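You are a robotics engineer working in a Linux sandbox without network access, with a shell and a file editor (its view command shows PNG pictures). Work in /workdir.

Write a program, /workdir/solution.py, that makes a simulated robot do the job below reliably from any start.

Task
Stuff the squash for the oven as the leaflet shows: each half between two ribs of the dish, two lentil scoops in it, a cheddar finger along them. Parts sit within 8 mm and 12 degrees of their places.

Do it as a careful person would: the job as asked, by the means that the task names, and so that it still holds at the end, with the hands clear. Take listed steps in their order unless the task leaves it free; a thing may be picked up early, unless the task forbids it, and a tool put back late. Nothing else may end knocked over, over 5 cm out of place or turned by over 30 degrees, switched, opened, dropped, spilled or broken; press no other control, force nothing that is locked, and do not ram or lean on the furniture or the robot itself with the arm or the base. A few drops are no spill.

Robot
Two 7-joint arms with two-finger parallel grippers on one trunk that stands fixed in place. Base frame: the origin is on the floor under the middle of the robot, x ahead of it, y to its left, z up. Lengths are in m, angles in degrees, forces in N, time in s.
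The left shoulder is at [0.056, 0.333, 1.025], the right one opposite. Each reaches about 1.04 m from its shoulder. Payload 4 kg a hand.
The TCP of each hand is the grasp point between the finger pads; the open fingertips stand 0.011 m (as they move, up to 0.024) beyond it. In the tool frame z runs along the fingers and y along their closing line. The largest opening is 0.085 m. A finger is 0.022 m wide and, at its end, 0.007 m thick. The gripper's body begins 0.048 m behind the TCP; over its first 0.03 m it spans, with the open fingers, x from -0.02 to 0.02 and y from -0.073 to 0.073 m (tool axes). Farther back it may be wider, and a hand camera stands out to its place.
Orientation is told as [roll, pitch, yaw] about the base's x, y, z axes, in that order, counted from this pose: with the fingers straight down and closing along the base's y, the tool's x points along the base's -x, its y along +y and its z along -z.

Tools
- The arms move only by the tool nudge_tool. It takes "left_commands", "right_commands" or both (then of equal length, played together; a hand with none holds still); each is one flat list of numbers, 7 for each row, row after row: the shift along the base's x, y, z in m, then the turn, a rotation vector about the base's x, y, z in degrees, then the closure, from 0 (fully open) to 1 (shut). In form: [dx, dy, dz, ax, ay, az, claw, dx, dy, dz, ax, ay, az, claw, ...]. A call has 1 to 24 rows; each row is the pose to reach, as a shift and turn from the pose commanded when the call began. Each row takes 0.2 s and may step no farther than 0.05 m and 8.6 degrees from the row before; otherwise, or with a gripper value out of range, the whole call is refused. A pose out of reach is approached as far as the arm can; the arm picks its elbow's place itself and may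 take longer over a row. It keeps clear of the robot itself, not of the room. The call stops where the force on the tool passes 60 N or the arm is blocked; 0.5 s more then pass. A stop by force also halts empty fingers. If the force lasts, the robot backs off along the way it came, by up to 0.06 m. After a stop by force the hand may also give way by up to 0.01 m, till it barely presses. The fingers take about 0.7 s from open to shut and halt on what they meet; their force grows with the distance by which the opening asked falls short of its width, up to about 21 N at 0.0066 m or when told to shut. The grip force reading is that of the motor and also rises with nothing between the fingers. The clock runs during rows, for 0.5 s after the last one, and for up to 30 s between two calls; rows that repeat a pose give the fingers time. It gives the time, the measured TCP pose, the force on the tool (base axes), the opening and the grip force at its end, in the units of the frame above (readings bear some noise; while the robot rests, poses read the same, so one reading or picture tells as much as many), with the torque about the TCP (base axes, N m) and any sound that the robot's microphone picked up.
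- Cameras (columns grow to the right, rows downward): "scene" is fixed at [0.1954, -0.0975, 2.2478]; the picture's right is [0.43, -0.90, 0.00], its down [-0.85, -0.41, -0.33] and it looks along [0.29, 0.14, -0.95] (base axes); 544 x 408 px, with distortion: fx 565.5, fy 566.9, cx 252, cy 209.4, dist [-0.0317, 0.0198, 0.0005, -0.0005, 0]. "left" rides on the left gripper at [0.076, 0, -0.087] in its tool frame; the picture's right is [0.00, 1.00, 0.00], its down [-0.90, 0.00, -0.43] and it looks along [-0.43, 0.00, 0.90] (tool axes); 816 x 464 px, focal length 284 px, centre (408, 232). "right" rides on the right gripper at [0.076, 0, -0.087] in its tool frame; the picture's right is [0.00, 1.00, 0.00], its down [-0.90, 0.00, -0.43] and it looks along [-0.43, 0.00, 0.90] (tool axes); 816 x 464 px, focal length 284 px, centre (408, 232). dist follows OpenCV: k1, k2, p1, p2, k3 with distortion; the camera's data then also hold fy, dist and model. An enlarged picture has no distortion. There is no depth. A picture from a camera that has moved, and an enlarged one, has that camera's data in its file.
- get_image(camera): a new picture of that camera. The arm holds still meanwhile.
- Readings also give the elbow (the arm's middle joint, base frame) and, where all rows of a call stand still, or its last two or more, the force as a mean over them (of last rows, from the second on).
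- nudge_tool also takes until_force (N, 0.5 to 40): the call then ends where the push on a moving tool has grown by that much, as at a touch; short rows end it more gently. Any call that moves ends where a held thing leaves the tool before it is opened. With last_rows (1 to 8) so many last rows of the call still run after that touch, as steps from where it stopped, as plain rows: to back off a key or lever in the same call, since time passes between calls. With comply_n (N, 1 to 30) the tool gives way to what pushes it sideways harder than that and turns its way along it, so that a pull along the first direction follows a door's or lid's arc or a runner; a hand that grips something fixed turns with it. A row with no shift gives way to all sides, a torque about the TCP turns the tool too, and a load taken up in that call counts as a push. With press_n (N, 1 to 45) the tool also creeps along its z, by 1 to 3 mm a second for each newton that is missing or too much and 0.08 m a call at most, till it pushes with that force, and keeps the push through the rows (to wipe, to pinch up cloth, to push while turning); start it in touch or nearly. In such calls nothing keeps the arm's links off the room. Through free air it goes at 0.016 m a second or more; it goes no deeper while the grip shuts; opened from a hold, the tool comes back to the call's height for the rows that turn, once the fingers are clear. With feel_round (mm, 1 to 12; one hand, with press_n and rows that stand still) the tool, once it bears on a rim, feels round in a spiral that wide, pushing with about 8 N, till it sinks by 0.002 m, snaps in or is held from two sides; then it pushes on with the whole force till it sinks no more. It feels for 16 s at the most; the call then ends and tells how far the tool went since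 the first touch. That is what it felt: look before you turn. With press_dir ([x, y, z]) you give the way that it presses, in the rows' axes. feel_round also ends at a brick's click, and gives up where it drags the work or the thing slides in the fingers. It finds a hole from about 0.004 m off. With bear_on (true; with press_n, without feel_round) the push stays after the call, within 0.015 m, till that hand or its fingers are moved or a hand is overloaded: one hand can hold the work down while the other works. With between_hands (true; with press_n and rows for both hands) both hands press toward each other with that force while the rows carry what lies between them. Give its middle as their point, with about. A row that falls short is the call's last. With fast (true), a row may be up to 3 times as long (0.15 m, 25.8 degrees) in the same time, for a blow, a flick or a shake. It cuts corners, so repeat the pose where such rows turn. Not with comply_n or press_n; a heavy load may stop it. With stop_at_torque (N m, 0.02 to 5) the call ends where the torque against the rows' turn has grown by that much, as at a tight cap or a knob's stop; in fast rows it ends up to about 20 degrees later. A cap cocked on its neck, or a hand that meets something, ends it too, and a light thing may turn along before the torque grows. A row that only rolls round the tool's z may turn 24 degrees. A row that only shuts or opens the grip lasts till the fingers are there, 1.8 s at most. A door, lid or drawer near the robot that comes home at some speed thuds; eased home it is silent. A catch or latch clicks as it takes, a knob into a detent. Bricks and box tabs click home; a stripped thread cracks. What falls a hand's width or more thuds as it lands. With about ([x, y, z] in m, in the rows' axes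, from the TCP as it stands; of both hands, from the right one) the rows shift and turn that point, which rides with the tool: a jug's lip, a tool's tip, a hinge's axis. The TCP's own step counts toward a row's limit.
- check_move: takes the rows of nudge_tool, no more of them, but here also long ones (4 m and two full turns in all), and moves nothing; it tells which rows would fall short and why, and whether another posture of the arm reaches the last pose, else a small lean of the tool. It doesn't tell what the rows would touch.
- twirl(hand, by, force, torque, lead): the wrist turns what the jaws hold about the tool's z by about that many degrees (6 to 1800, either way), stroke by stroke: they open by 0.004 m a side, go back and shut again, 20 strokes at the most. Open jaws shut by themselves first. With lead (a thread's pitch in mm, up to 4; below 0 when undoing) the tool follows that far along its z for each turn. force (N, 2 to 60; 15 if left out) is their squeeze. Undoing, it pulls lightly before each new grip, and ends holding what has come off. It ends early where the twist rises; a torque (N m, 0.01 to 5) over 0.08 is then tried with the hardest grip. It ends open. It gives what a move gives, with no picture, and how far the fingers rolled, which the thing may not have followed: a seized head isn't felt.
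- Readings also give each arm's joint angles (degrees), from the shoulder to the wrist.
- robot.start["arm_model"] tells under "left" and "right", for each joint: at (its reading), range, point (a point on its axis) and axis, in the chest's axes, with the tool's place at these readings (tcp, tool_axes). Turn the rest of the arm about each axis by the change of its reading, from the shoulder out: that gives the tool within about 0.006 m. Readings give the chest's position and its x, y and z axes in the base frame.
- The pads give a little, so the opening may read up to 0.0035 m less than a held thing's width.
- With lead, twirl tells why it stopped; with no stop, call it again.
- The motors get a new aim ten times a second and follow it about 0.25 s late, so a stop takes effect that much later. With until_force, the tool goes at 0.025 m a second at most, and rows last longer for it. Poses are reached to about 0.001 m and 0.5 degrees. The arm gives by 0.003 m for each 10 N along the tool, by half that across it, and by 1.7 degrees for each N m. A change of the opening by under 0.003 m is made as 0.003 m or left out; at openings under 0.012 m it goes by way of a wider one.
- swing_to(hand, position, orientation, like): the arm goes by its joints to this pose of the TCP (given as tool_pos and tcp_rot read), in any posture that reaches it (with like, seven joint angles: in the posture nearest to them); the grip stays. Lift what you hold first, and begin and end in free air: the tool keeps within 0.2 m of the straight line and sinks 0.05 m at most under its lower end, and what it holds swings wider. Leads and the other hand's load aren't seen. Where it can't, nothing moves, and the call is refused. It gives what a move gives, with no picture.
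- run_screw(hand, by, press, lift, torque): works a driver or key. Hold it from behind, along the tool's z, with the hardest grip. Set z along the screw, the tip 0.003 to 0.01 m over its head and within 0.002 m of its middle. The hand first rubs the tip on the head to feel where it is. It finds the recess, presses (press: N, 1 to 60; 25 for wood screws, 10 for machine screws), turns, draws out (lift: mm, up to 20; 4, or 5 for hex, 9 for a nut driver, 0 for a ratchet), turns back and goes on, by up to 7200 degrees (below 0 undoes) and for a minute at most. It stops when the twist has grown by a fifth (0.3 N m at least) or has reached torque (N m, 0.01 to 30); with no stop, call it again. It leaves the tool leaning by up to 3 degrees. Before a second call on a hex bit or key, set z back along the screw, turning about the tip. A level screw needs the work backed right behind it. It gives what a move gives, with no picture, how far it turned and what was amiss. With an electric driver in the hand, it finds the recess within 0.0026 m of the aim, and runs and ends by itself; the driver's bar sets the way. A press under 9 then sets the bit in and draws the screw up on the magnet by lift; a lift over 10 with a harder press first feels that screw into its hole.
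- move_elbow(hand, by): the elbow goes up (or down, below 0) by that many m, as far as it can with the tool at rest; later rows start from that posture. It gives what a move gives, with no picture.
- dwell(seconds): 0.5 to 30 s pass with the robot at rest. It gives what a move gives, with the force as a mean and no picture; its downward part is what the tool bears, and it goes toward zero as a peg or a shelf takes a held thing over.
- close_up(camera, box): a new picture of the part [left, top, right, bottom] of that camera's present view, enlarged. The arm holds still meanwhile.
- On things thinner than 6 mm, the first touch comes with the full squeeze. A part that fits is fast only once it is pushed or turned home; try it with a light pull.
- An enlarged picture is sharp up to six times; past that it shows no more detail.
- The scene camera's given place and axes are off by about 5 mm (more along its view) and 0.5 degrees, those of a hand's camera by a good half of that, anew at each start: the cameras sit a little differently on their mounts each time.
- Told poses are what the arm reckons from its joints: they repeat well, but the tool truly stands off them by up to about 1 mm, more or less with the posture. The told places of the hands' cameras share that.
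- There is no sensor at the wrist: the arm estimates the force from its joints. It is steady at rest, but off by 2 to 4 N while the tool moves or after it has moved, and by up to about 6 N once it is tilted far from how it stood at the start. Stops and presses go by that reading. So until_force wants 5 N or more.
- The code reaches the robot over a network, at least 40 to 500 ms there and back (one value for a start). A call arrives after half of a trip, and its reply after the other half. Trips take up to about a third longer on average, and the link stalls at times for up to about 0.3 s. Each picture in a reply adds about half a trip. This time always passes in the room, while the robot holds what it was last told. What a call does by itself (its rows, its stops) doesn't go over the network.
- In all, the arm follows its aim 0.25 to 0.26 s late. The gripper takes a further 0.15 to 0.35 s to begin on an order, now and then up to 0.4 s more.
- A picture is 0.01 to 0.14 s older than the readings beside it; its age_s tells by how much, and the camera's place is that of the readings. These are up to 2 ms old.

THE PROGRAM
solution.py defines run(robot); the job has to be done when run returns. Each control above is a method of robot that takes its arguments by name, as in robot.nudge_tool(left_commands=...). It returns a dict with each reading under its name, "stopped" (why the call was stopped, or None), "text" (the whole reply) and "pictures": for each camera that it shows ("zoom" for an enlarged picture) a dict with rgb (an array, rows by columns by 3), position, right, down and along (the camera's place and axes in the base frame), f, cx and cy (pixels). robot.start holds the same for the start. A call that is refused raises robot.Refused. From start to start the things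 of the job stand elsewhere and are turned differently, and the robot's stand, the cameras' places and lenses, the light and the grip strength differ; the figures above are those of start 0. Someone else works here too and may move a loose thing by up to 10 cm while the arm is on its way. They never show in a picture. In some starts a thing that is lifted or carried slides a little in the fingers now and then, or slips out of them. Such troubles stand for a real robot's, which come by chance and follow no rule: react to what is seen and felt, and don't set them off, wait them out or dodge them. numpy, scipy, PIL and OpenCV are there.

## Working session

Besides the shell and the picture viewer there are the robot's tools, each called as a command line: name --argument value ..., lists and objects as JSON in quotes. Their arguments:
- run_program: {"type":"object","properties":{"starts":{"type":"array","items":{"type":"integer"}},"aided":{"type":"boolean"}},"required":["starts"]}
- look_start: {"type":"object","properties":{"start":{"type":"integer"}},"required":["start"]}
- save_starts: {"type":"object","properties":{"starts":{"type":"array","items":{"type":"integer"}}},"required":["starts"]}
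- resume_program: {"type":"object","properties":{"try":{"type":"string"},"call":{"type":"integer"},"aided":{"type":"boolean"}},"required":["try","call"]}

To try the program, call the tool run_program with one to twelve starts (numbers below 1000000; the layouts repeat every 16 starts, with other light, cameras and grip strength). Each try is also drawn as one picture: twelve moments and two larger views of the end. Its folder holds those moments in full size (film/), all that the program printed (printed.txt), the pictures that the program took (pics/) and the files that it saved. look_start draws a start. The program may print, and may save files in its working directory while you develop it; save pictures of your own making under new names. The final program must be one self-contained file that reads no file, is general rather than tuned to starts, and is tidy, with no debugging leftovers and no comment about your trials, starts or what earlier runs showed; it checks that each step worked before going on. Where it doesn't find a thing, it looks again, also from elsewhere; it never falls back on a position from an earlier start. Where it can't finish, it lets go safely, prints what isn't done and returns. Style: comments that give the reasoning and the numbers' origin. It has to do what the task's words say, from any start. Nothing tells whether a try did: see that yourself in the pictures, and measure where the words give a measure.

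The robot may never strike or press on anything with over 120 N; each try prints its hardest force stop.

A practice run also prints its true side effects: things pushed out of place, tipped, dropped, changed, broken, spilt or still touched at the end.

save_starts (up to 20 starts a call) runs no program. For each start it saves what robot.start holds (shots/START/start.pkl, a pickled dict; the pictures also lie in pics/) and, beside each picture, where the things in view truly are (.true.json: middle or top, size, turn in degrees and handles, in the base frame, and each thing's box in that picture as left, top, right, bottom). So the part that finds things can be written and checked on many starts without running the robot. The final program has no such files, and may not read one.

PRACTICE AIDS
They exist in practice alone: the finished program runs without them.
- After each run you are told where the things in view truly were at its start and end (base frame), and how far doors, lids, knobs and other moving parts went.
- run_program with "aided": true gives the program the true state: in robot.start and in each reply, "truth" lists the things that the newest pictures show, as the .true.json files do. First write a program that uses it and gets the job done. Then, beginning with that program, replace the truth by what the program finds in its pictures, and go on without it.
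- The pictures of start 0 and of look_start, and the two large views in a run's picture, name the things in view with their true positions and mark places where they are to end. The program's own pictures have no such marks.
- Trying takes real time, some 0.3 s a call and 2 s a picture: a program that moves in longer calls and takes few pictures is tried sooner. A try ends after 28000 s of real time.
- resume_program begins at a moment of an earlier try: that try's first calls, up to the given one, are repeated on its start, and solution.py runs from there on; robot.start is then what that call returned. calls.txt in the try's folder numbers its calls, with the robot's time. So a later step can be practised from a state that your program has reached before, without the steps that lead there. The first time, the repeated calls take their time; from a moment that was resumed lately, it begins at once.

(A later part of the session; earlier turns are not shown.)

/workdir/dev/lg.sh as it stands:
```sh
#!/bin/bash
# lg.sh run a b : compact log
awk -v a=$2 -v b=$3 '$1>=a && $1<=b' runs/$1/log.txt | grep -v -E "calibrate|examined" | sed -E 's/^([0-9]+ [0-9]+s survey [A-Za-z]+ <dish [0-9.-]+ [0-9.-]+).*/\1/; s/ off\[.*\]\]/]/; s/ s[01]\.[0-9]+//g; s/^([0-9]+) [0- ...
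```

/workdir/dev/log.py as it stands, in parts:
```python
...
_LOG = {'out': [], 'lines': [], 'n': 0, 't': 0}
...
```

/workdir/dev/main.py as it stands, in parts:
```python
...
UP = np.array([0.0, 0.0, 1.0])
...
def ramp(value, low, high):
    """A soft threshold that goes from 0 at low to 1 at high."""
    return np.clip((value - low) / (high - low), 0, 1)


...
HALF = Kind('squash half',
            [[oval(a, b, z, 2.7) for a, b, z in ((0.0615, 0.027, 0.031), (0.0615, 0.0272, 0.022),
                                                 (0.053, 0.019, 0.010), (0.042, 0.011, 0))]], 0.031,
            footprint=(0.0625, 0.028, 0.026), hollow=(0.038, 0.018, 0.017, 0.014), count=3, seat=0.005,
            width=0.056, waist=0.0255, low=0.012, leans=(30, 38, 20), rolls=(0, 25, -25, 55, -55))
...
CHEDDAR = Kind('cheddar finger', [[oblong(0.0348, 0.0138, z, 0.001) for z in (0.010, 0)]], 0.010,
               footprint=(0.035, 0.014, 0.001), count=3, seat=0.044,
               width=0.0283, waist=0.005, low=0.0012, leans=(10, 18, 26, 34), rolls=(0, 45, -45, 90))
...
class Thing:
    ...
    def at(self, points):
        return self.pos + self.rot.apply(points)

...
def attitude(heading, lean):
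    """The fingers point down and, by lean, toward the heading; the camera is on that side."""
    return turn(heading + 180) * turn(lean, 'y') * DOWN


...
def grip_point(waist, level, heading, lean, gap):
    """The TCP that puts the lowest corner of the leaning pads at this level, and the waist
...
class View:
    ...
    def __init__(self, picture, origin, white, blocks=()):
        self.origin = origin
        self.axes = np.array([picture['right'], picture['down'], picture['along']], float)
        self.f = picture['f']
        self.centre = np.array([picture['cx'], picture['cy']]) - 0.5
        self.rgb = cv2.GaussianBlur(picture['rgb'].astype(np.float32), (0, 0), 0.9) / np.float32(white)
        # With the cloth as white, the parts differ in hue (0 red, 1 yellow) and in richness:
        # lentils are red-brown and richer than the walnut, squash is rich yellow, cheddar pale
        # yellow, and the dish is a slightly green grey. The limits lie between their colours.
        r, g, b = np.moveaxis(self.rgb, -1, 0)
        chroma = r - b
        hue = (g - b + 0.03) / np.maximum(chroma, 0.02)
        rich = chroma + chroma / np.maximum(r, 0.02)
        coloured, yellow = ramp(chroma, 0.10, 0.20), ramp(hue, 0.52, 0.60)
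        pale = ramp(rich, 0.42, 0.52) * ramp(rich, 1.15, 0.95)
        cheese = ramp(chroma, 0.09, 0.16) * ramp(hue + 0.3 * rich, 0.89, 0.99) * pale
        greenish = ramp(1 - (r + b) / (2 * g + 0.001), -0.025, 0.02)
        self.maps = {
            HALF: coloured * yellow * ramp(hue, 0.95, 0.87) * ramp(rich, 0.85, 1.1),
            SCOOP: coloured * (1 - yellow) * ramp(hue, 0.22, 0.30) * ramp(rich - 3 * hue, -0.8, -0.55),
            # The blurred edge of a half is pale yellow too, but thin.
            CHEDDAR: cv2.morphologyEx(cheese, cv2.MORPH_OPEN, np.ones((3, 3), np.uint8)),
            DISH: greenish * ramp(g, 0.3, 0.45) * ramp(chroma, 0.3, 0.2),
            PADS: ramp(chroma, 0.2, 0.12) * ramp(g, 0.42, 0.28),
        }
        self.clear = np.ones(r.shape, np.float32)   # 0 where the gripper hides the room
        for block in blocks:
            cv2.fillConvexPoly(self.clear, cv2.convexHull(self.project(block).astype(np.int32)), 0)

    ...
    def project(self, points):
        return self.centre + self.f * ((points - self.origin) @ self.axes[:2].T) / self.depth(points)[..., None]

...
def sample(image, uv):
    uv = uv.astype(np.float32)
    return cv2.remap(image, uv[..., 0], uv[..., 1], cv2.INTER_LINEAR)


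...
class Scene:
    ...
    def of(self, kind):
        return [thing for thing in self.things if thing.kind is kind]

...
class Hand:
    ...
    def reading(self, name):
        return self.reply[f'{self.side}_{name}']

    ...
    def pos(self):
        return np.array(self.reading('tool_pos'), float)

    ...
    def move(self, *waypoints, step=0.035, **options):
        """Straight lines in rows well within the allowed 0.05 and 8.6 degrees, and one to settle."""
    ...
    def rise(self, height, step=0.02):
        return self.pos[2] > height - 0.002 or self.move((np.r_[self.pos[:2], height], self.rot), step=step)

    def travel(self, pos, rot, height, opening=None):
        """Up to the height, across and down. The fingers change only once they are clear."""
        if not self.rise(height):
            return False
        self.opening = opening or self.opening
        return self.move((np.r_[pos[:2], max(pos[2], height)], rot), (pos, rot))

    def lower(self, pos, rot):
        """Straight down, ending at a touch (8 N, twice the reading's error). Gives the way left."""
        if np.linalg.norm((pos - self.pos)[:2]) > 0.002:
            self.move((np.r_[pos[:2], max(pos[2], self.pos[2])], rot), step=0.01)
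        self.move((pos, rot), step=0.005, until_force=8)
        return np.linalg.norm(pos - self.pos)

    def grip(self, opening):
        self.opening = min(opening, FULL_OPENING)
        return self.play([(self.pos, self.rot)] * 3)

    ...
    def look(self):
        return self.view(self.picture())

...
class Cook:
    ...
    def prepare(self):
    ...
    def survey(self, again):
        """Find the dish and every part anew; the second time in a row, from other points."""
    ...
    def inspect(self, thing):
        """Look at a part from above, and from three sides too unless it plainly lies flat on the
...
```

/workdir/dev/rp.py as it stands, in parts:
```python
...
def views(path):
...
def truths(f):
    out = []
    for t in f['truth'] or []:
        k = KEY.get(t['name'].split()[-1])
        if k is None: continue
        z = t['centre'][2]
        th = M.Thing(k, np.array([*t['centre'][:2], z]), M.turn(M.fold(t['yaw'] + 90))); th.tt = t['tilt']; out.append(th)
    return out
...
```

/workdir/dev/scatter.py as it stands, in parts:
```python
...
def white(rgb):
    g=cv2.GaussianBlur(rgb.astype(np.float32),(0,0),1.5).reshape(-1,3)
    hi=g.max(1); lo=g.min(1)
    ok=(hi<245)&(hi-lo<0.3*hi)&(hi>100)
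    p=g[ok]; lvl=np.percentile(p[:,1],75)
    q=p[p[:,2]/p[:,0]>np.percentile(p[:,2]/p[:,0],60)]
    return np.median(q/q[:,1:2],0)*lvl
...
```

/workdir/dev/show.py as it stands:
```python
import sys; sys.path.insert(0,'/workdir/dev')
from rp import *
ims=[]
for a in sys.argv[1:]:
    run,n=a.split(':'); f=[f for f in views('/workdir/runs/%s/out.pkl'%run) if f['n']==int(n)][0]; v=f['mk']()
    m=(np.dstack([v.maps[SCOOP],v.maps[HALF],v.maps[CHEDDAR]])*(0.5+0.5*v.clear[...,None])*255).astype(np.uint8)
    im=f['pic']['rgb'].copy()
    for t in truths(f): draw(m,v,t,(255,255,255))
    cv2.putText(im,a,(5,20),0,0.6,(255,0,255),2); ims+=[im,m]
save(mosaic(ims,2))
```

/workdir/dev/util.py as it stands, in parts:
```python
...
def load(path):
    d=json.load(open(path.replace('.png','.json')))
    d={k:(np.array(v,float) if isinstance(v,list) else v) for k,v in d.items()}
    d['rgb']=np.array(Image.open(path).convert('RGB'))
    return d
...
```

```bash
cd /workdir && dev/lg.sh 030_start1080 0 400 170 | head -70; cat > dev/cheese.py <<'EOF'
import sys; sys.path.insert(0,'/workdir/dev')
from rp import *
run=sys.argv[1]
for f in views('/workdir/runs/%s/out.pkl'%run):
    if f['n'] not in map(int,sys.argv[2:]): continue
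    v=f['mk']()
    for t in truths(f):
        if t.kind is not CHEDDAR: continue
        g=np.array([[x,y,0.005] for x in np.linspace(-.028,.028,8) for y in np.linspace(-.009,.009,4)])
        uv=v.project(t.at(g))[None]
        if not (sample(v.clear,uv).min()>0.5): continue
        raw=np.median(sample(f['pic']['rgb'],uv)[0],0); n=np.median(sample(v.rgb,uv)[0],0)
        r,gg,b=n; ch=r-b; hue=(gg-b+.03)/ch; rich=ch+ch/r
        print(f['n'],t.pos.round(3),raw,n.round(2),'chroma %.2f hue %.2f rich %.2f map %.2f'%(ch,hue,rich,sample(v.maps[CHEDDAR],uv).mean()), 'white',(raw/n).round())
EOF
python3 dev/cheese.py 030_start1080 $(seq 200 330)
```

```text
6 SWING
17 survey False <dish 644.6 52.1
20 inspect <half 662.3 239.5 775.0 y0.1 t0 m1.00 err 0.3 0.5 -0.0 0.1>
20 plan [left h0 l30>30 w56.0 o70 direct]
24 grip 0.056 0.0533 0.056 9.1
33 done
35 inspect <half 662.1 322.4 776.1 y0.2 t0 m0.97 err 0.1 0.4 1.1 0.2>
35 plan [left h0 l30>30 w56.0 o70 direct]
39 grip 0.056 0.0533 0.056 10.2
48 done
50 inspect <half 661.6 405.7 776.0 y0.1 t0 m1.00 err -0.4 0.7 1.0 0.1>
50 plan [left h0 l30>30 w56.0 o70 direct]
54 grip 0.056 0.0533 0.056 9.1
64 done
77 survey False <dish 643.7 51.2
79 inspect <scoop 622.6 -146.0 773.8 y0.3 t0 m1.00 err 0.6 -1.0 0.8>
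79 plan [right h0 l30>30 w30.7 o45 direct]
83 grip 0.0307 0.028 0.0304 6.4
106 survey False <dish 644.3 48.9
110 inspect <scoop 697.9 -146.0 773.9 y0.2 t0 m1.00 err 0.9 -1.0 0.9>
110 plan [right h0 l30>30 w30.7 o45 direct]
114 grip 0.0307 0.028 0.0304 7
123 done
125 inspect <scoop 622.6 -215.9 774.0 y3.7 t0 m1.00 err 0.6 -0.9 1.0>
125 plan [right h0 l30>30 w30.7 o45 direct]
129 grip 0.0307 0.028 0.0304 6
138 done
140 inspect <scoop 684.5 -215.7 774.0 y-3.0 t0 m1.00 err 0.5 -0.7 1.0>
140 plan [right h0 l30>30 w30.7 o45 direct]
144 grip 0.0307 0.028 0.0304 5.4
153 done
155 inspect <scoop 697.6 -285.8 774.0 y2.8 t0 m1.00 err 0.6 -0.8 1.0>
155 plan [right h0 l30>30 w30.7 o45 direct]
159 grip 0.0307 0.028 0.0304 6.2
169 done
171 inspect <scoop 622.6 -285.8 774.2 y2.0 t0 m1.00 err 0.6 -0.8 1.2>
171 plan [right h0 l30>30 w30.7 o45 direct]
175 grip 0.0307 0.028 0.0304 5.6
184 done
197 survey False <dish 644.4 49.3
205 inspect <finge 551.9 260.9 765.2 y-89.9 t0 m0.80 err -0.1 0.9 0.2 0.1>
205 plan [left h-90 l10>10 w28.3 o42 direct]
209 grip 0.0283 0.0256 0.0282 8.6
219 done
223 inspect <finge 552.4 -215.5 765.5 y89.7 t0 m1.00 err 0.4 -0.5 0.5 -0.3>
223 plan [right h90 l10>10 w28.3 o42 direct]
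227 grip 0.0283 0.0256 0.0282 7.3
238 done
248 inspect <finge 537.0 359.6 765.3 y-33.6 t0 m0.64 err -0.0 0.6 0.3 0.4>
248 plan [left h-34 l10>10 w28.3 o42 direct]
264 survey False <dish 643.8 51.3
268 inspect None
281 survey False <dish 643.8 51.1
291 inspect <finge 562.8 296.3 765.1 y-31.4 t0 m0.61 err -0.2 0.3 0.1 0.6>
291 plan [left h-31 l10>10 w28.3 o42 direct]
295 grip 0.0283 0.0256 0.0282 6.9
305 done
318 survey False <dish 643.8 51.0
201 [0.537 0.359 0.765] [253. 226. 151.] [1.15 1.09 0.79] chroma 0.36 hue 0.93 rich 0.67 map 1.00 white [220. 207. 192.]
201 [0.552 0.26  0.765] [255. 231. 153.] [1.15 1.12 0.8 ] chroma 0.36 hue 0.99 rich 0.67 map 1.00 white [221. 206. 192.]
203 [0.537 0.359 0.765] [255. 232. 153.] [1.15 1.12 0.8 ] chroma 0.35 hue 1.00 rich 0.66 map 1.00 white [221. 206. 191.]
203 [0.552 0.26  0.765] [255.  253.  184.5] [1.15 1.22 0.96] chroma 0.19 hue 1.52 rich 0.36 map 0.03 white [221. 207. 192.]
205 [0.537 0.359 0.765] [255. 233. 150.] [1.15 1.13 0.78] chroma 0.37 hue 1.01 rich 0.70 map 1.00 white [221. 207. 192.]
205 [0.552 0.26  0.765] [255. 244. 162.] [1.15 1.18 0.85] chroma 0.31 hue 1.18 rich 0.58 map 0.94 white [221. 207. 192.]
207 [0.552 0.26  0.765] [174.  147.5  86.5] [0.79 0.71 0.45] chroma 0.34 hue 0.86 rich 0.77 map 1.00 white [221. 208. 193.]
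212 [0.645 0.051 0.82 ] [226.5 201.5 131. ] [1.03 0.98 0.68] chroma 0.34 hue 0.94 rich 0.68 map 1.00 white [221. 206. 192.]
214 [0.644 0.052 0.81 ] [217. 193. 126.] [0.98 0.93 0.66] chroma 0.33 hue 0.94 rich 0.66 map 1.00 white [221. 207. 192.]
219 [0.644 0.051 0.809] [255.  254.  177.5] [1.15 1.23 0.93] chroma 0.23 hue 1.47 rich 0.42 map 0.32 white [221. 206. 191.]
219 [ 0.552 -0.215  0.765] [246.  212.5 130. ] [1.11 1.03 0.68] chroma 0.43 hue 0.87 rich 0.82 map 1.00 white [221. 206. 190.]
223 [ 0.552 -0.215  0.765] [224. 205. 131.] [1.01 0.93 0.62] chroma 0.39 hue 0.86 rich 0.77 map 1.00 white [222. 221. 211.]
225 [ 0.552 -0.215  0.765] [199. 178. 110.] [0.9  0.81 0.52] chroma 0.37 hue 0.85 rich 0.79 map 1.00 white [222. 219. 210.]
230 [0.644 0.051 0.809] [232.5 221.5 152. ] [1.05 1.   0.72] chroma 0.32 hue 0.96 rich 0.63 map 1.00 white [222. 221. 210.]
230 [ 0.642 -0.03   0.828] [188.5 173.5 112.5] [0.85 0.79 0.54] chroma 0.31 hue 0.90 rich 0.68 map 0.99 white [222. 220. 209.]
233 [ 0.644 -0.031  0.809] [206.5 191.  121.5] [0.93 0.86 0.57] chroma 0.36 hue 0.90 rich 0.74 map 0.99 white [222. 221. 212.]
238 [0.644 0.051 0.809] [239.5 230.5 164.5] [1.08 1.04 0.78] chroma 0.30 hue 0.98 rich 0.57 map 0.96 white [222. 221. 210.]
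238 [ 0.645 -0.032  0.809] [236.  225.  157.5] [1.07 1.02 0.75] chroma 0.32 hue 0.95 rich 0.61 map 0.95 white [222. 221. 210.]
242 [0.537 0.359 0.765] [255.  246.  166.5] [1.15 1.19 0.87] chroma 0.28 hue 1.24 rich 0.53 map 0.74 white [221. 206. 192.]
244 [0.537 0.359 0.765] [255. 239. 158.] [1.15 1.16 0.82] chroma 0.33 hue 1.10 rich 0.62 map 1.00 white [221. 206. 192.]
246 [0.537 0.359 0.765] [255. 255. 191.] [1.15 1.23 1.  ] chroma 0.16 hue 1.70 rich 0.29 map 0.05 white [221. 207. 191.]
248 [0.537 0.359 0.765] [255. 255. 170.] [1.15 1.23 0.89] chroma 0.27 hue 1.41 rich 0.50 map 0.63 white [221. 207. 191.]
250 [0.563 0.296 0.765] [255.  237.5 156. ] [1.15 1.15 0.81] chroma 0.34 hue 1.07 rich 0.64 map 1.00 white [221. 206. 192.]
253 [0.563 0.296 0.765] [247.  219.  140.5] [1.12 1.06 0.73] chroma 0.39 hue 0.93 rich 0.73 map 1.00 white [221. 206. 192.]
253 [0.644 0.051 0.809] [255. 244. 168.] [1.15 1.18 0.88] chroma 0.28 hue 1.20 rich 0.52 map 0.70 white [221. 207. 192.]
253 [ 0.645 -0.032  0.809] [255. 233. 150.] [1.15 1.13 0.79] chroma 0.37 hue 1.01 rich 0.69 map 1.00 white [221. 207. 191.]
255 [0.563 0.296 0.765] [242.  213.  136.5] [1.1  1.03 0.71] chroma 0.38 hue 0.91 rich 0.73 map 1.00 white [221. 206. 191.]
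255 [0.644 0.051 0.809] [255.  226.5 148. ] [1.15 1.09 0.77] chroma 0.38 hue 0.92 rich 0.71 map 1.00 white [221. 207. 191.]
255 [ 0.645 -0.032  0.809] [250.  218.5 138. ] [1.13 1.06 0.73] chroma 0.41 hue 0.89 rich 0.77 map 0.91 white [221. 206. 190.]
258 [0.644 0.051 0.809] [254.  244.  171.5] [1.14 1.11 0.81] chroma 0.33 hue 0.98 rich 0.62 map 1.00 white [222. 220. 211.]
258 [ 0.645 -0.032  0.809] [252.  241.  165.5] [1.14 1.09 0.79] chroma 0.35 hue 0.95 rich 0.66 map 1.00 white [221. 221. 210.]
260 [0.644 0.051 0.809] [237. 228. 163.] [1.07 1.03 0.78] chroma 0.29 hue 0.99 rich 0.57 map 0.96 white [222. 220. 210.]
260 [ 0.645 -0.032  0.809] [234. 223. 157.] [1.06 1.01 0.75] chroma 0.31 hue 0.95 rich 0.60 map 0.94 white [222. 221. 211.]
262 [0.563 0.296 0.765] [255. 241. 160.] [1.15 1.09 0.76] chroma 0.39 hue 0.94 rich 0.73 map 1.00 white [222. 220. 211.]
262 [0.644 0.051 0.809] [255.  250.  181.5] [1.15 1.13 0.86] chroma 0.28 hue 1.06 rich 0.53 map 0.67 white [222. 221. 210.]
262 [ 0.645 -0.032  0.809] [254.  240.5 161. ] [1.15 1.09 0.77] chroma 0.38 hue 0.93 rich 0.71 map 1.00 white [222. 221. 210.]
264 [0.563 0.296 0.765] [248.  234.  154.5] [1.12 1.06 0.73] chroma 0.38 hue 0.93 rich 0.73 map 1.00 white [222. 221. 210.]
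264 [0.644 0.051 0.809] [251. 240. 165.] [1.13 1.09 0.79] chroma 0.34 hue 0.96 rich 0.65 map 1.00 white [222. 221. 209.]
264 [ 0.645 -0.032  0.809] [251. 236. 158.] [1.13 1.07 0.75] chroma 0.38 hue 0.92 rich 0.72 map 1.00 white [222. 221. 211.]
268 [0.563 0.296 0.765] [255. 255. 180.] [1.15 1.23 0.94] chroma 0.22 hue 1.51 rich 0.40 map 0.22 white [221. 207. 192.]
270 [0.563 0.296 0.765] [250.  223.  142.5] [1.13 1.08 0.75] chroma 0.39 hue 0.94 rich 0.73 map 1.00 white [221. 207. 191.]
270 [0.644 0.051 0.809] [255.  246.  170.5] [1.15 1.19 0.89] chroma 0.26 hue 1.26 rich 0.49 map 0.59 white [221. 206. 192.]
270 [ 0.645 -0.032  0.809] [255. 236. 153.] [1.15 1.14 0.8 ] chroma 0.36 hue 1.06 rich 0.66 map 1.00 white [221. 206. 192.]
272 [0.563 0.296 0.765] [231.  203.5 130. ] [1.05 0.98 0.68] chroma 0.37 hue 0.91 rich 0.72 map 1.00 white [220. 207. 191.]
272 [0.644 0.051 0.809] [245.5 217.5 142. ] [1.11 1.04 0.74] chroma 0.37 hue 0.91 rich 0.70 map 1.00 white [222. 208. 193.]
272 [ 0.645 -0.032  0.809] [239. 208. 131.] [1.08 1.01 0.69] chroma 0.39 hue 0.89 rich 0.75 map 0.89 white [220. 206. 189.]
275 [0.644 0.051 0.809] [255. 254. 179.] [1.15 1.15 0.85] chroma 0.30 hue 1.12 rich 0.56 map 0.94 white [222. 220. 211.]
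275 [ 0.645 -0.032  0.809] [255.  251.  173.5] [1.15 1.14 0.83] chroma 0.32 hue 1.06 rich 0.60 map 0.95 white [222. 221. 210.]
277 [0.644 0.051 0.809] [254.  244.5 174. ] [1.14 1.11 0.83] chroma 0.31 hue 0.98 rich 0.59 map 0.93 white [222. 220. 209.]
277 [ 0.645 -0.032  0.809] [252. 240. 168.] [1.14 1.09 0.8 ] chroma 0.33 hue 0.95 rich 0.63 map 0.94 white [222. 220. 210.]
279 [0.563 0.296 0.765] [240.  226.  149.5] [1.08 1.02 0.71] chroma 0.38 hue 0.92 rich 0.72 map 1.00 white [222. 221. 212.]
279 [0.644 0.051 0.809] [242. 234. 169.] [1.09 1.06 0.81] chroma 0.28 hue 1.01 rich 0.54 map 0.77 white [222. 221. 210.]
279 [ 0.645 -0.032  0.809] [238.  224.5 150. ] [1.07 1.02 0.72] chroma 0.36 hue 0.93 rich 0.69 map 1.00 white [222. 221. 210.]
281 [0.563 0.296 0.765] [236. 223. 147.] [1.06 1.01 0.7 ] chroma 0.37 hue 0.93 rich 0.71 map 1.00 white [222. 221. 210.]
281 [0.644 0.051 0.809] [239. 228. 157.] [1.08 1.04 0.75] chroma 0.33 hue 0.96 rich 0.64 map 1.00 white [222. 220. 210.]
281 [ 0.645 -0.032  0.809] [239. 225. 150.] [1.07 1.02 0.71] chroma 0.36 hue 0.93 rich 0.70 map 1.00 white [223. 221. 210.]
285 [0.563 0.296 0.765] [255. 254. 174.] [1.15 1.23 0.91] chroma 0.24 hue 1.44 rich 0.46 map 0.41 white [221. 206. 191.]
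287 [0.563 0.296 0.765] [255. 254. 169.] [1.15 1.23 0.88] chroma 0.27 hue 1.40 rich 0.50 map 0.71 white [221. 206. 191.]
289 [0.563 0.296 0.765] [255.  255.  191.5] [1.15 1.23 1.  ] chroma 0.16 hue 1.70 rich 0.29 map 0.01 white [221. 207. 192.]
291 [0.563 0.296 0.765] [254. 228. 152.] [1.15 1.1  0.79] chroma 0.36 hue 0.95 rich 0.67 map 1.00 white [221. 206. 191.]
293 [0.563 0.296 0.765] [244.  216.5 140. ] [1.11 1.05 0.73] chroma 0.37 hue 0.92 rich 0.71 map 1.00 white [220. 207. 191.]
298 [0.642 0.13  0.83 ] [176.  155.5  97.5] [0.78 0.73 0.5 ] chroma 0.29 hue 0.93 rich 0.65 map 1.00 white [225. 212. 196.]
298 [0.644 0.051 0.809] [234.5 208.5 134.5] [1.06 1.01 0.7 ] chroma 0.36 hue 0.93 rich 0.70 map 1.00 white [220. 207. 191.]
298 [ 0.645 -0.032  0.809] [232.5 203.  126.5] [1.05 0.98 0.66] chroma 0.39 hue 0.89 rich 0.76 map 1.00 white [221. 207. 190.]
301 [0.643 0.131 0.81 ] [195.  170.5 107. ] [0.89 0.82 0.55] chroma 0.33 hue 0.91 rich 0.71 map 1.00 white [220. 207. 193.]
301 [ 0.645 -0.032  0.809] [255. 238. 152.] [1.15 1.14 0.79] chroma 0.37 hue 1.05 rich 0.68 map 1.00 white [221. 208. 193.]
305 [0.643 0.131 0.809] [255.  247.5 173.5] [1.15 1.2  0.9 ] chroma 0.25 hue 1.28 rich 0.47 map 0.47 white [221. 207. 192.]
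305 [0.644 0.051 0.809] [255.  241.5 161.5] [1.15 1.17 0.84] chroma 0.31 hue 1.15 rich 0.58 map 0.98 white [221. 206. 191.]
305 [ 0.645 -0.032  0.809] [255.  238.  151.5] [1.15 1.15 0.79] chroma 0.36 hue 1.07 rich 0.67 map 1.00 white [221. 207. 191.]
307 [0.643 0.131 0.809] [255.  244.  168.5] [1.15 1.18 0.88] chroma 0.27 hue 1.21 rich 0.51 map 0.70 white [221. 206. 191.]
307 [0.644 0.051 0.809] [255. 246. 170.] [1.15 1.19 0.88] chroma 0.27 hue 1.25 rich 0.50 map 0.61 white [221. 206. 192.]
307 [ 0.645 -0.032  0.809] [255.  236.  152.5] [1.15 1.14 0.8 ] chroma 0.36 hue 1.05 rich 0.67 map 1.00 white [221. 207. 192.]
309 [0.643 0.131 0.809] [252.5 224.  145. ] [1.14 1.08 0.75] chroma 0.39 hue 0.92 rich 0.73 map 1.00 white [221. 207. 192.]
309 [0.644 0.051 0.809] [249.  221.  144.5] [1.12 1.06 0.75] chroma 0.37 hue 0.90 rich 0.70 map 1.00 white [222. 209. 192.]
309 [ 0.645 -0.032  0.809] [244.  212.5 135. ] [1.1  1.03 0.71] chroma 0.39 hue 0.89 rich 0.75 map 0.82 white [221. 206. 190.]
312 [0.643 0.131 0.809] [237.  228.  157.5] [1.07 1.03 0.75] chroma 0.32 hue 0.98 rich 0.62 map 1.00 white [222. 221. 211.]
312 [0.644 0.051 0.809] [235. 226. 158.] [1.06 1.02 0.75] chroma 0.31 hue 0.98 rich 0.60 map 1.00 white [222. 221. 210.]
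312 [ 0.645 -0.032  0.809] [232.  221.  152.5] [1.05 1.   0.72] chroma 0.32 hue 0.95 rich 0.63 map 1.00 white [221. 221. 210.]
314 [0.643 0.131 0.809] [255. 250. 173.] [1.15 1.13 0.83] chroma 0.32 hue 1.05 rich 0.60 map 1.00 white [222. 221. 210.]
314 [0.644 0.051 0.809] [255.  250.5 179. ] [1.15 1.13 0.85] chroma 0.30 hue 1.05 rich 0.56 map 0.89 white [222. 221. 211.]
314 [ 0.645 -0.032  0.809] [254.  243.5 171. ] [1.15 1.1  0.81] chroma 0.33 hue 0.96 rich 0.63 map 0.91 white [222. 221. 211.]
316 [0.643 0.131 0.809] [255.  254.  181.5] [1.15 1.15 0.86] chroma 0.28 hue 1.12 rich 0.53 map 0.80 white [222. 221. 210.]
316 [0.644 0.051 0.809] [255.  254.  184.5] [1.15 1.15 0.88] chroma 0.27 hue 1.13 rich 0.50 map 0.59 white [222. 221. 210.]
316 [ 0.645 -0.032  0.809] [255.  244.5 164. ] [1.15 1.11 0.78] chroma 0.37 hue 0.98 rich 0.69 map 1.00 white [222. 221. 211.]
318 [0.643 0.131 0.809] [250. 242. 177.] [1.13 1.1  0.84] chroma 0.28 hue 1.00 rich 0.54 map 0.68 white [222. 221. 210.]
318 [0.644 0.051 0.809] [247.  236.  163.5] [1.11 1.07 0.77] chroma 0.34 hue 0.96 rich 0.64 map 1.00 white [222. 220. 211.]
318 [ 0.645 -0.032  0.809] [247.  233.  155.5] [1.11 1.06 0.74] chroma 0.38 hue 0.93 rich 0.72 map 1.00 white [222. 221. 211.]
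```

```bash
cd /workdir && awk '$1>=79 && $1<=112' runs/030_start1080/log.txt | cut -c1-900; python3 dev/show.py 030_start1080:93 2>/dev/null; python3 - <<'EOF'
import pickle,numpy as np
O=pickle.load(open('/workdir/runs/030_start1080/out.pkl','rb'))
for n in range(79,96):
    r=O[n]
    print(n,r['call'],r.get('right_tool_pos'),r.get('right_finger_gap'),r.get('right_finger_force'),r.get('right_wrist_force'),r.get('stopped'))
    if r.get('pictures'):
        print('    ',[(t['name'].split()[-1],np.round(t['centre'],4).tolist(),t['tilt']) for t in r['truth'] if t['name'].split()[-1] in ('scoop','half') and t['centre'][1]>-0.1])
EOF
```

```text
79 159s inspect <scoop 622.6 -146.0 773.8 y0.3 t0 m1.00 s1.00 err 0.6 -1.0 0.8>
79 159s plan [right h0 l30>30 w30.7 o45 direct off[-2.9, -0.0, 17.4]]
83 168s grip 0.0307 0.028 0.0304 6.4
83 168s picked <scoop 622.7 -145.6 773.9 y-0.8 t0 m0.98 s1.00 err 0.7 -0.6 0.9>
93 181s TROUBLE
106 204s survey False <dish 644.3 48.9 773.4 y-0.3 t0 m1.00 s0.96 err 0.3 -1.1 0.4 -0.3> <scoop 622.3 -286.4 773.9 y-2.0 t0 m1.00 s1.00 err 0.3 -1.4 0.9> <scoop 697.5 -286.6 773.9 y7.3 t0 m1.00 s1.00 err 0.5 -1.6 0.9> <scoop 622.5 -216.2 773.9 y0.3 t0 m1.00 s1.00 err 0.5 -1.2 0.9> <scoop 684.5 -216.6 773.9 y-0.7 t0 m1.00 s1.00 err 0.5 -1.6 0.9> <scoop 697.9 -146.6 773.9 y-3.7 t0 m1.00 s1.00 err 0.9 -1.6 0.9> <finge 552.4 -215.6 765.4 y89.9 t0 m1.00 s1.00 err 0.4 -0.6 0.4 -0.1> <finge 552.4 261.0 765.4 y-89.7 t0 m1.00 s1.00 err 0.4 1.0 0.4 0.3> <finge 536.8 360.1 765.4 y-34.0 t0 m0.97 s1.00 err -0.2 1.1 0.4 -0.0> <half 642.0 132.0 780.9 y0.1 t0 m0.97 s0.99 err 0.0 0.0 0.9 0.1> <scoop 665.8 132.7 791.0 y-0.4 t0 m0.82 s1.00 err 0.8 0.7 1.0> <half 643.6 51.4 780.2 y0.1 t0 m0.97 s0.99 err 0.6 0.4 0.2 0.1> <half 643.3 -30.3 780.5 y-0.3 t0 m1.00 s0.98 err 0.3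 0.7 0.5 -0.3>
110 216s inspect <scoop 697.9 -146.0 773.9 y0.2 t0 m1.00 s1.00 err 0.9 -1.0 0.9>
110 216s plan [right h0 l30>30 w30.7 o45 direct off[-2.9, -0.0, 17.4]]
79 get_image None None None None None
     [('half', [0.642, 0.132, 0.78], 0), ('half', [0.643, 0.051, 0.78], 0), ('half', [0.643, -0.031, 0.78], 0)]
80 nudge_tool [0.6168, -0.1461, 0.8246] 0.0451 0.1 [2.0, 0.3, 2.3] None
81 get_image None None None None None
     [('half', [0.642, 0.132, 0.78], 0), ('half', [0.643, 0.051, 0.78], 0), ('half', [0.643, -0.031, 0.78], 0)]
82 nudge_tool [0.6164, -0.1453, 0.7906] 0.0451 0.1 [2.5, -1.2, 1.3] None
83 nudge_tool [0.6164, -0.1452, 0.7908] 0.0304 6.4 [2.6, -1.3, 1.4] None
84 nudge_tool [0.6163, -0.145, 0.8375] 0.0304 6.7 [0.1, 0.8, -0.2] None
85 nudge_tool [0.6535, 0.1302, 0.8376] 0.0304 6.3 [2.3, 1.5, 0.5] None
86 get_image None None None None None
     [('half', [0.642, 0.132, 0.78], 0), ('scoop', [0.659, 0.13, 0.82], 0), ('half', [0.643, 0.051, 0.78], 0), ('half', [0.643, -0.031, 0.78], 0)]
87 nudge_tool [0.6536, 0.1322, 0.8228] 0.0304 6.8 [2.5, 0.3, 2.0] None
88 get_image None None None None None
     [('half', [0.642, 0.132, 0.78], 0), ('scoop', [0.659, 0.132, 0.806], 0), ('half', [0.643, 0.051, 0.78], 0), ('half', [0.643, -0.031, 0.78], 0)]
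89 nudge_tool [0.6537, 0.1298, 0.8237] 0.0304 6.6 [2.0, -0.4, 1.6] None
90 nudge_tool [0.6537, 0.1298, 0.8237] 0.0397 0.0 [2.0, -0.4, 1.8] None
91 nudge_tool [0.654, 0.1295, 0.8608] 0.0397 0.1 [1.4, 0.2, 1.4] None
92 nudge_tool [0.5831, 0.1346, 0.8602] 0.0848 0.0 [-1.0, 0.2, 0.8] None
93 get_image None None None None None
     [('half', [0.642, 0.132, 0.78], 0), ('scoop', [0.665, 0.132, 0.79], 0), ('half', [0.643, 0.051, 0.78], 0), ('half', [0.643, -0.031, 0.78], 0)]
94 nudge_tool [0.585, 0.0483, 0.9198] 0.0848 0.0 [0.6, 2.1, 2.1] None
95 get_image None None None None None
     [('half', [0.642, 0.132, 0.78], 0), ('scoop', [0.665, 0.132, 0.79], 0), ('half', [0.643, 0.051, 0.78], 0), ('half', [0.643, -0.031, 0.78], 0)]
```

```bash
cd /workdir && python3 - <<'EOF'
s=open('dev/main.py').read()
old="""        pale = ramp(rich, 0.42, 0.52) * ramp(rich, 1.15, 0.95)
"""
new="""        burnt = ramp(g * white[1], 235, 255)   # where red and green are clipped, yellow looks paler than it is
        pale = ramp(rich + 0.25 * burnt, 0.42, 0.52) * ramp(rich, 1.15, 0.95)
"""
assert old in s
open('dev/main.py','w').write(s.replace(old,new))
EOF
python3 dev/show.py 030_start1080:246 030_start1080:268 030_start1080:253
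```

```text
(no output)
```

View /tmp/a.png

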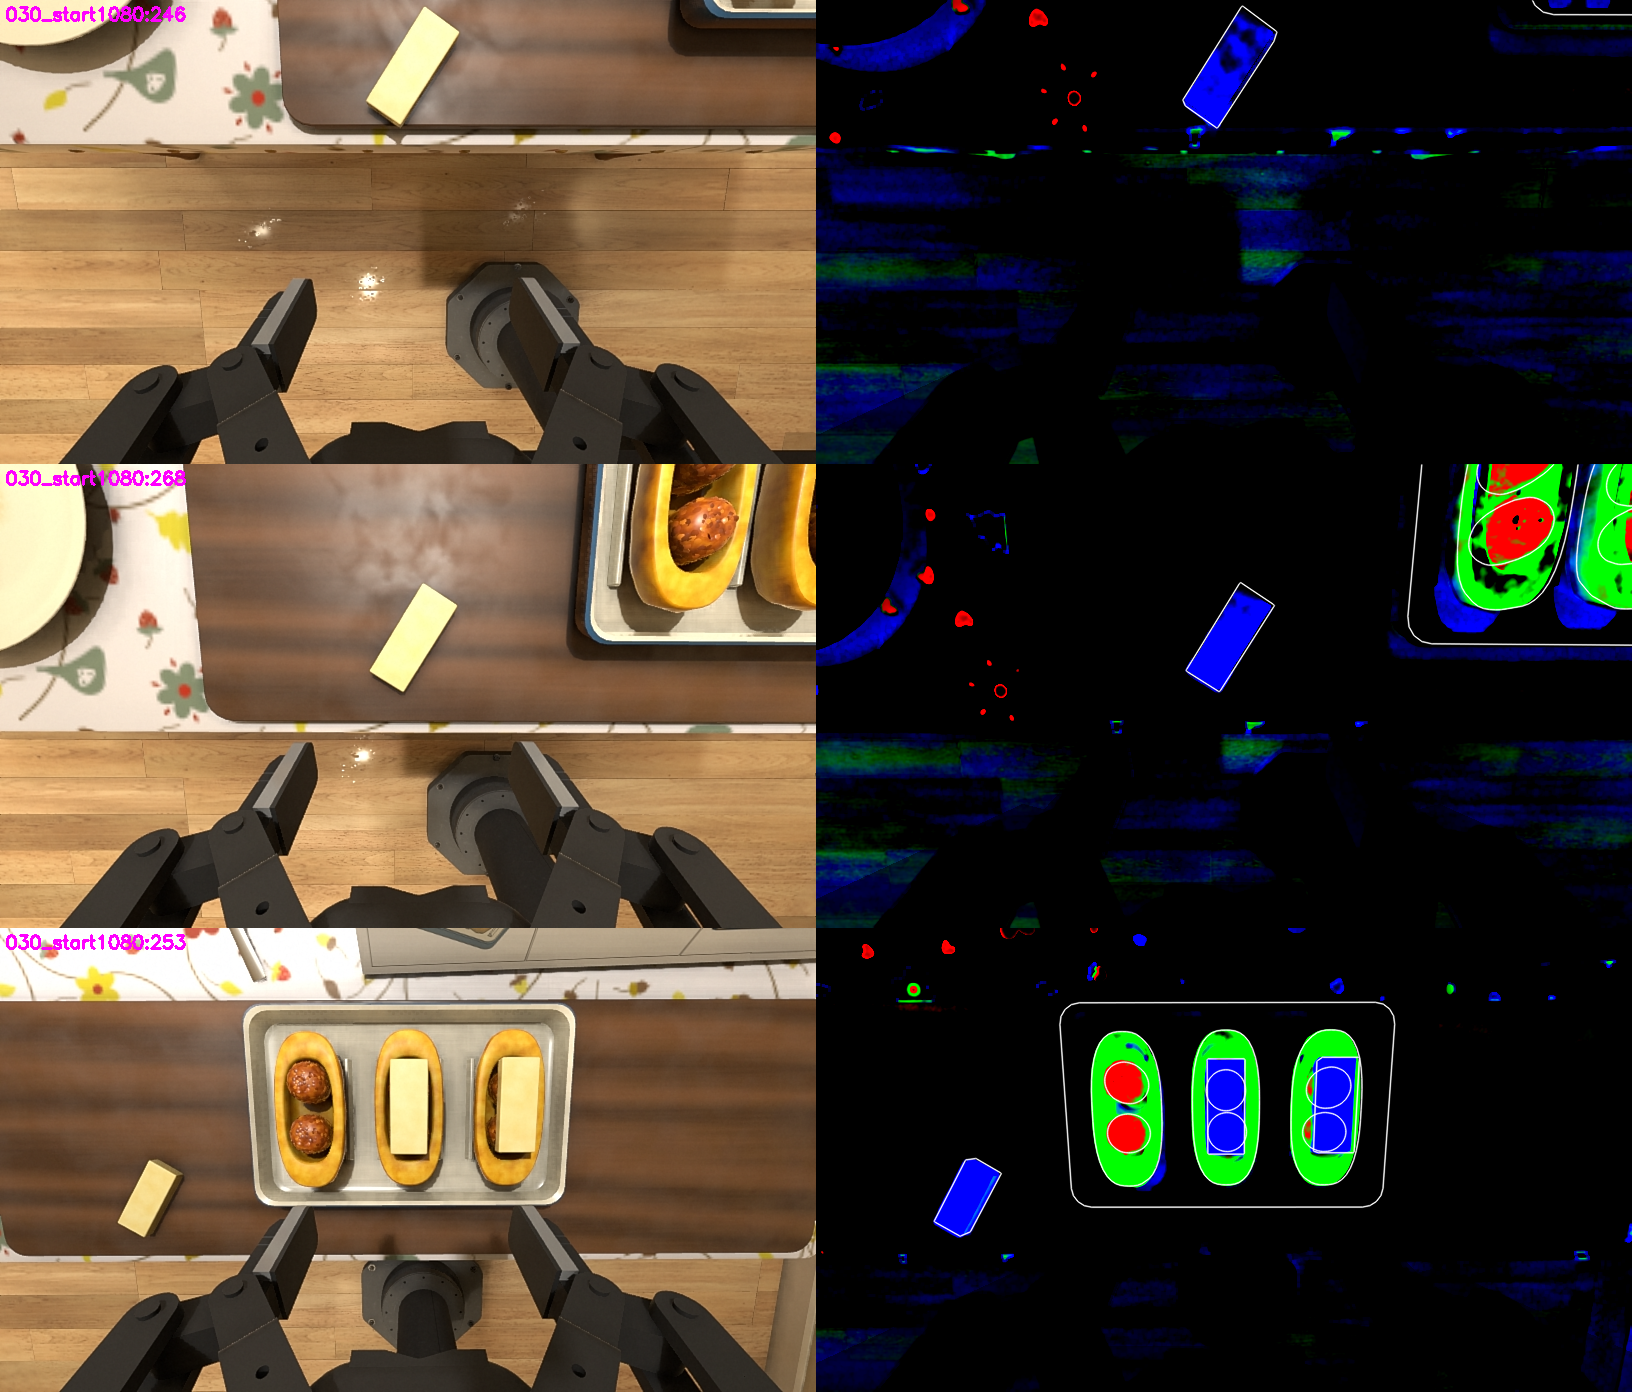

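```bash
cd /workdir && awk '$1<=60' runs/030_start1075/log.txt | cut -c1-420 | grep -v calibrate | head -30; python3 - <<'EOF'
import pickle,numpy as np
O=pickle.load(open('/workdir/runs/030_start1075/out.pkl','rb'))
print([n for n,r in enumerate(O) if r.get('pictures')][:25])
EOF
cat dev/moved.py
```

```text
16 40s survey False <dish 594.8 0.6 771.0 y0.1 t0 m0.92 s1.00 err 0.8 0.6 -2.0 0.1> <half 611.9 356.3 773.5 y0.3 t0 m1.00 s1.00 err -0.1 1.3 -1.5 0.3> <finge 489.2 220.3 763.0 y52.3 t0 m1.00 s1.00 err -0.8 0.3 -2.0 0.3> <finge 484.0 320.1 763.0 y85.5 t0 m1.00 s1.00 err -1.0 1.1 -2.0 -0.5> <half 612.4 189.2 773.5 y0.2 t0 m1.00 s1.00 err 0.4 0.2 -1.5 0.2> <half 611.5 272.6 773.5 y0.2 t0 m0.96 s1.00 err -0.5 0.6 -1.5 0.
19 48s inspect None
19 48s NOPICK
19 48s TROUBLE
26 59s survey False <dish 593.6 0.6 771.0 y-0.1 t0 m1.00 s0.96 err -0.4 0.6 -2.0 -0.1> <half 588.9 209.0 773.5 y0.2 t0 m1.00 s1.00 err -0.1 -0.0 -1.5 0.2> <finge 489.2 220.3 763.0 y52.4 t0 m1.00 s1.00 err -0.8 0.3 -2.0 0.4> <finge 484.0 320.1 763.0 y85.8 t0 m1.00 s1.00 err -1.0 1.1 -2.0 -0.2> <half 611.8 356.2 773.5 y0.2 t0 m1.00 s1.00 err -0.2 1.2 -1.5 0.2> <half 611.6 272.6 773.5 y0.2 t0 m0.96 s1.00 err -0.4 0.6 -1
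29 67s inspect <half 589.3 209.0 773.9 y0.2 t0 m1.00 s1.00 err 0.3 -0.0 -1.1 0.2>
29 67s NOPLAN None
29 67s NOPICK
29 67s TROUBLE
36 79s survey False <dish 593.5 0.5 771.0 y-0.0 t0 m1.00 s0.96 err -0.5 0.5 -2.0 -0.0> <half 588.9 208.9 773.5 y0.2 t0 m1.00 s1.00 err -0.1 -0.1 -1.5 0.2> <finge 489.1 220.2 763.0 y52.4 t0 m1.00 s1.00 err -0.9 0.2 -2.0 0.4> <finge 483.9 320.0 763.0 y85.8 t0 m1.00 s1.00 err -1.1 1.0 -2.0 -0.2> <half 611.9 356.2 773.5 y0.1 t0 m1.00 s1.00 err -0.1 1.2 -1.5 0.1> <half 611.4 272.6 773.5 y0.2 t0 m0.96 s1.00 err -0.6 0.6 -1
39 86s inspect <half 589.5 208.8 773.9 y0.2 t0 m1.00 s1.00 err 0.5 -0.2 -1.1 0.2>
39 86s NOPLAN None
39 86s NOPICK
39 86s TROUBLE
46 98s survey False <dish 593.7 0.5 771.0 y-0.1 t0 m1.00 s0.96 err -0.3 0.5 -2.0 -0.1> <half 611.8 272.5 773.5 y0.1 t0 m1.00 s1.00 err -0.2 0.5 -1.5 0.1> <half 588.9 208.8 773.5 y0.2 t0 m1.00 s1.00 err -0.1 -0.2 -1.5 0.2> <half 611.7 356.2 773.5 y0.3 t0 m1.00 s1.00 err -0.3 1.2 -1.5 0.3> <finge 489.0 220.2 763.0 y52.3 t0 m1.00 s1.00 err -1.0 0.2 -2.0 0.3> <finge 483.8 320.1 763.0 y85.6 t0 m1.00 s1.00 err -1.2 1.1 -2.
49 106s inspect <half 589.4 209.0 773.9 y0.2 t0 m1.00 s1.00 err 0.4 -0.0 -1.1 0.2>
49 106s NOPLAN None
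49 106s NOPICK
49 106s TROUBLE
56 118s survey False <dish 593.6 0.6 771.0 y-0.1 t0 m1.00 s0.96 err -0.4 0.6 -2.0 -0.1> <half 588.9 209.0 773.5 y0.2 t0 m1.00 s1.00 err -0.1 0.0 -1.5 0.2> <half 611.7 356.4 773.5 y0.2 t0 m1.00 s1.00 err -0.3 1.4 -1.5 0.2> <finge 489.0 220.4 763.0 y52.3 t0 m1.00 s1.00 err -1.0 0.4 -2.0 0.3> <finge 483.9 320.1 763.0 y85.9 t0 m1.00 s1.00 err -1.1 1.1 -2.0 -0.1> <half 611.4 272.7 773.5 y0.2 t0 m0.97 s1.00 err -0.6 0.7 -1
59 125s inspect <half 589.3 209.0 773.9 y0.1 t0 m1.00 s1.00 err 0.3 0.0 -1.1 0.1>
59 125s NOPLAN None
59 125s NOPICK
59 125s TROUBLE
[7, 10, 11, 13, 16, 19, 21, 23, 26, 29, 31, 33, 36, 39, 41, 43, 46, 49, 51, 53, 56, 59, 61, 63, 66]
import pickle,glob,numpy as np,sys
for p in sorted(sum([glob.glob('runs/%s_*/out.pkl'%a) for a in sys.argv[1:]],[])):
    O=pickle.load(open(p,'rb'))
    board=None; last=None; busy=False
    for i,r in enumerate(O):
        if r.get('call')=='nudge_tool' and max(r.get('left_finger_force',0),r.get('right_finger_force',0))>0.8: busy=True
        if not(r.get('pictures') and r.get('truth')): continue
        T=r['truth']
        for t in T:
            if 'board' in t['name']: board=np.array(t['centre'])
        P=[(t['name'].split()[-1],np.array(t['centre'])) for t in T if t['name'].split()[-1] in ('half','scoop','finger','dish','board')]
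        if last is not None and not busy:
            gone=[(n,c) for n,c in last if not any(n==m and np.linalg.norm(c-d)<0.004 for m,d in P)]
            new=[(n,c) for n,c in P if not any(n==m and np.linalg.norm(c-d)<0.004 for m,d in last)]
            for n,c in gone:
                for m,d in new:
                    if n==m and np.linalg.norm(c-d)<0.105 and not any(np.linalg.norm(d-k)<0.004 for k in known):
                        print(p.split('/')[1],i,n,'from',(1000*(c-board)).round(),'to',(1000*(d-board)).round(),'by',round(1000*np.linalg.norm(c-d)))
        if last is None: known=[]
        known+= [c for n,c in P]
        last=P; busy=False
    del O
```

```bash
cd /workdir && cat > dev/wall_exp.py <<'EOF'


def _exp(robot):
    cook = Cook(robot); cook.prepare(); cook.survey(False); sc = cook.scene
    for k, (thing, (depth, lean, squeeze)) in enumerate(zip(sorted(sc.of(HALF), key=lambda t: t.pos[1]), ((0.007, 0, 0.0027), (0.010, 0, 0.0027), (0.011, 10, 0.0027)))):
        thing, above = cook.inspect(thing); hand = cook.left
        waist = thing.at([0, -0.0225, 0.027 - 0.0155])
        rot = attitude(thing.yaw, lean); pos = grip_point(waist, thing.top - depth, thing.yaw, lean, 0.010)
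        hand.travel(pos + 0.025 * UP, rot, cook.safe_height, 0.022); hand.look()
        print('depth', depth, 'lean', lean, 'left', round(hand.lower(pos, rot), 4), hand.reading('wrist_force'))
        hand.grip(0.008); print(' gap', hand.reading('finger_gap'), hand.reading('finger_force'), hand.reading('wrist_force'))
        gap = hand.reading('finger_gap'); hand.grip(0.022); hand.grip(gap - squeeze); print(' gap', hand.reading('finger_gap'), hand.reading('finger_force'))
        def tell(w):
            hand.look(); T = [t for t in _LOG['truth'] if 'half' in t['name']]; t = min(T, key=lambda t: np.linalg.norm(np.array(t['centre']) - thing.pos))
            print('  ', w, t['centre'], t['tilt'], t['yaw'], hand.reading('finger_gap'), hand.reading('finger_force'), hand.reply['stopped'])
        tell('gripped')
        hand.move((pos + 0.025 * UP, rot), step=0.012); tell('up')
        hand.move((pos + [0.02, 0, 0.025], rot), (pos + [0, 0, 0.025], rot), step=0.025); tell('moved')
        hand.lower(pos, rot); hand.grip(0.022); tell('down'); hand.rise(cook.safe_height); tell('free')
_run = _exp
EOF
cat dev/main.py dev/log.py dev/wall_exp.py > solution.py
```

```text
(no output)
```

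run_program --starts '[0]' --aided true

```text
start 0: the program ran to its end; ended at 104 s after 71 calls; force stops 0; side effects: none; picture: runs/031_start0/film.png
truly, at the start (base frame, m): hollow squash half middle [0.712, 0.455, 0.775], turned -90.0 degrees; lentil stuffing scoop middle [0.747, -0.095, 0.773], turned -90.0 degrees; lentil stuffing scoop middle [0.68, -0.077, 0.773], turned -76.0 degrees; cheddar finger middle [0.602, 0.425, 0.765], turned 0.0 degrees; hollow squash half middle [0.712, 0.372, 0.775], turned -90.0 degrees; lentil stuffing scoop middle [0.756, -0.155, 0.773], turned -68.0 degrees; lentil stuffing scoop middle [0.672, -0.165, 0.773], turned -90.0 degrees; cheddar finger middle [0.602, 0.31, 0.765], turned 0.0 degrees; hollow squash half middle [0.712, 0.289, 0.775], turned -90.0 degrees; lentil stuffing scoop middle [0.747, -0.235, 0.773], turned -90.0 degrees; lentil stuffing scoop middle [0.672, -0.235, 0.773], turned -90.0 degrees; cheddar finger middle [0.602, -0.165, 0.765], turned 0.0 degrees; walnut carving board middle [0.672, 0.1, 0.755], turned -90.0 degrees; ribbed oven dish middle [0.694, 0.1, 0.773], turned -90.0 degrees
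truly, at the end (base frame, m): hollow squash half middle [0.713, 0.455, 0.775], turned -89.0 degrees; lentil stuffing scoop middle [0.747, -0.095, 0.773], turned -90.0 degrees; lentil stuffing scoop middle [0.68, -0.077, 0.773], turned -76.0 degrees; cheddar finger middle [0.602, 0.425, 0.765], turned 0.0 degrees; hollow squash half middle [0.713, 0.372, 0.775], turned -90.0 degrees; lentil stuffing scoop middle [0.756, -0.155, 0.773], turned -68.0 degrees; lentil stuffing scoop middle [0.672, -0.165, 0.773], turned -90.0 degrees; cheddar finger middle [0.602, 0.31, 0.765], turned 0.0 degrees; hollow squash half middle [0.713, 0.269, 0.775], turned -91.0 degrees; lentil stuffing scoop middle [0.747, -0.235, 0.773], turned -90.0 degrees; lentil stuffing scoop middle [0.672, -0.235, 0.773], turned -90.0 degrees; cheddar finger middle [0.602, -0.165, 0.765], turned 0.0 degrees; cream side plate middle [0.76, 0.658, 0.76], turned -8.0 degrees; dinner fork middle [0.905, 0.267, 0.772], turned 19.0 degrees; piece of stuffing middle [0.963, 0.33, 0.769], turned -51.0 degrees; piece of stuffing middle [0.984, 0.323, 0.768], turned -90.0 degrees
depth 0.007 lean 0 left 0.0004 [-1.0, 1.6, 0.0]
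 gap 0.0088 0.2 [-0.3, 2.3, 0.7]
 gap 0.0084 6.0
   gripped [0.713, 0.289, 0.775] 0 -91.0 0.0084 6.0 None
   up [0.713, 0.274, 0.775] 0 -92.0 0.0053 0.0 stopped in row 4 (left hand): the held thing left the tool; the commanded pose is now the measured one
   moved [0.713, 0.274, 0.775] 0 -92.0 0.0053 0.2 None
   down [0.713, 0.272, 0.778] 9 -92.0 0.022 0.0 None
   free [0.713, 0.269, 0.775] 0 -91.0 0.0224 0.0 None
depth 0.01 lean 0 left 0.0005 [0.4, 2.4, -0.1]
 gap 0.0088 2.7 [0.2, 2.0, -0.2]
 gap 0.0088 14.4
   gripped [0.712, 0.372, 0.776] 0 -90.0 0.0088 14.4 None
   up [0.712, 0.373, 0.8] 0 -90.0 0.0088 14.5 None
   moved [0.713, 0.372, 0.8] 0 -91.0 0.0088 14.2 None
   down [0.713, 0.372, 0.775] 0 -90.0 0.0224 0.1 None
   free [0.713, 0.372, 0.775] 0 -90.0 0.0224 0.0 None
depth 0.011 lean 10 left 0.0006 [0.0, 3.2, 2.2]
 gap 0.0088 3.5 [0.1, 3.0, 2.5]
 gap 0.0088 8.3
   gripped [0.712, 0.455, 0.775] 0 -89.0 0.0088 8.3 None
   up [0.713, 0.455, 0.801] 1 -89.0 0.0088 8.5 None
   moved [0.712, 0.455, 0.8] 1 -89.0 0.0088 7.9 None
   down [0.713, 0.455, 0.775] 0 -89.0 0.0217 0.0 None
   free [0.713, 0.455, 0.775] 0 -89.0 0.0217 0.1 None
calls 71 troubles 0 drops 0 max tilt 1
```

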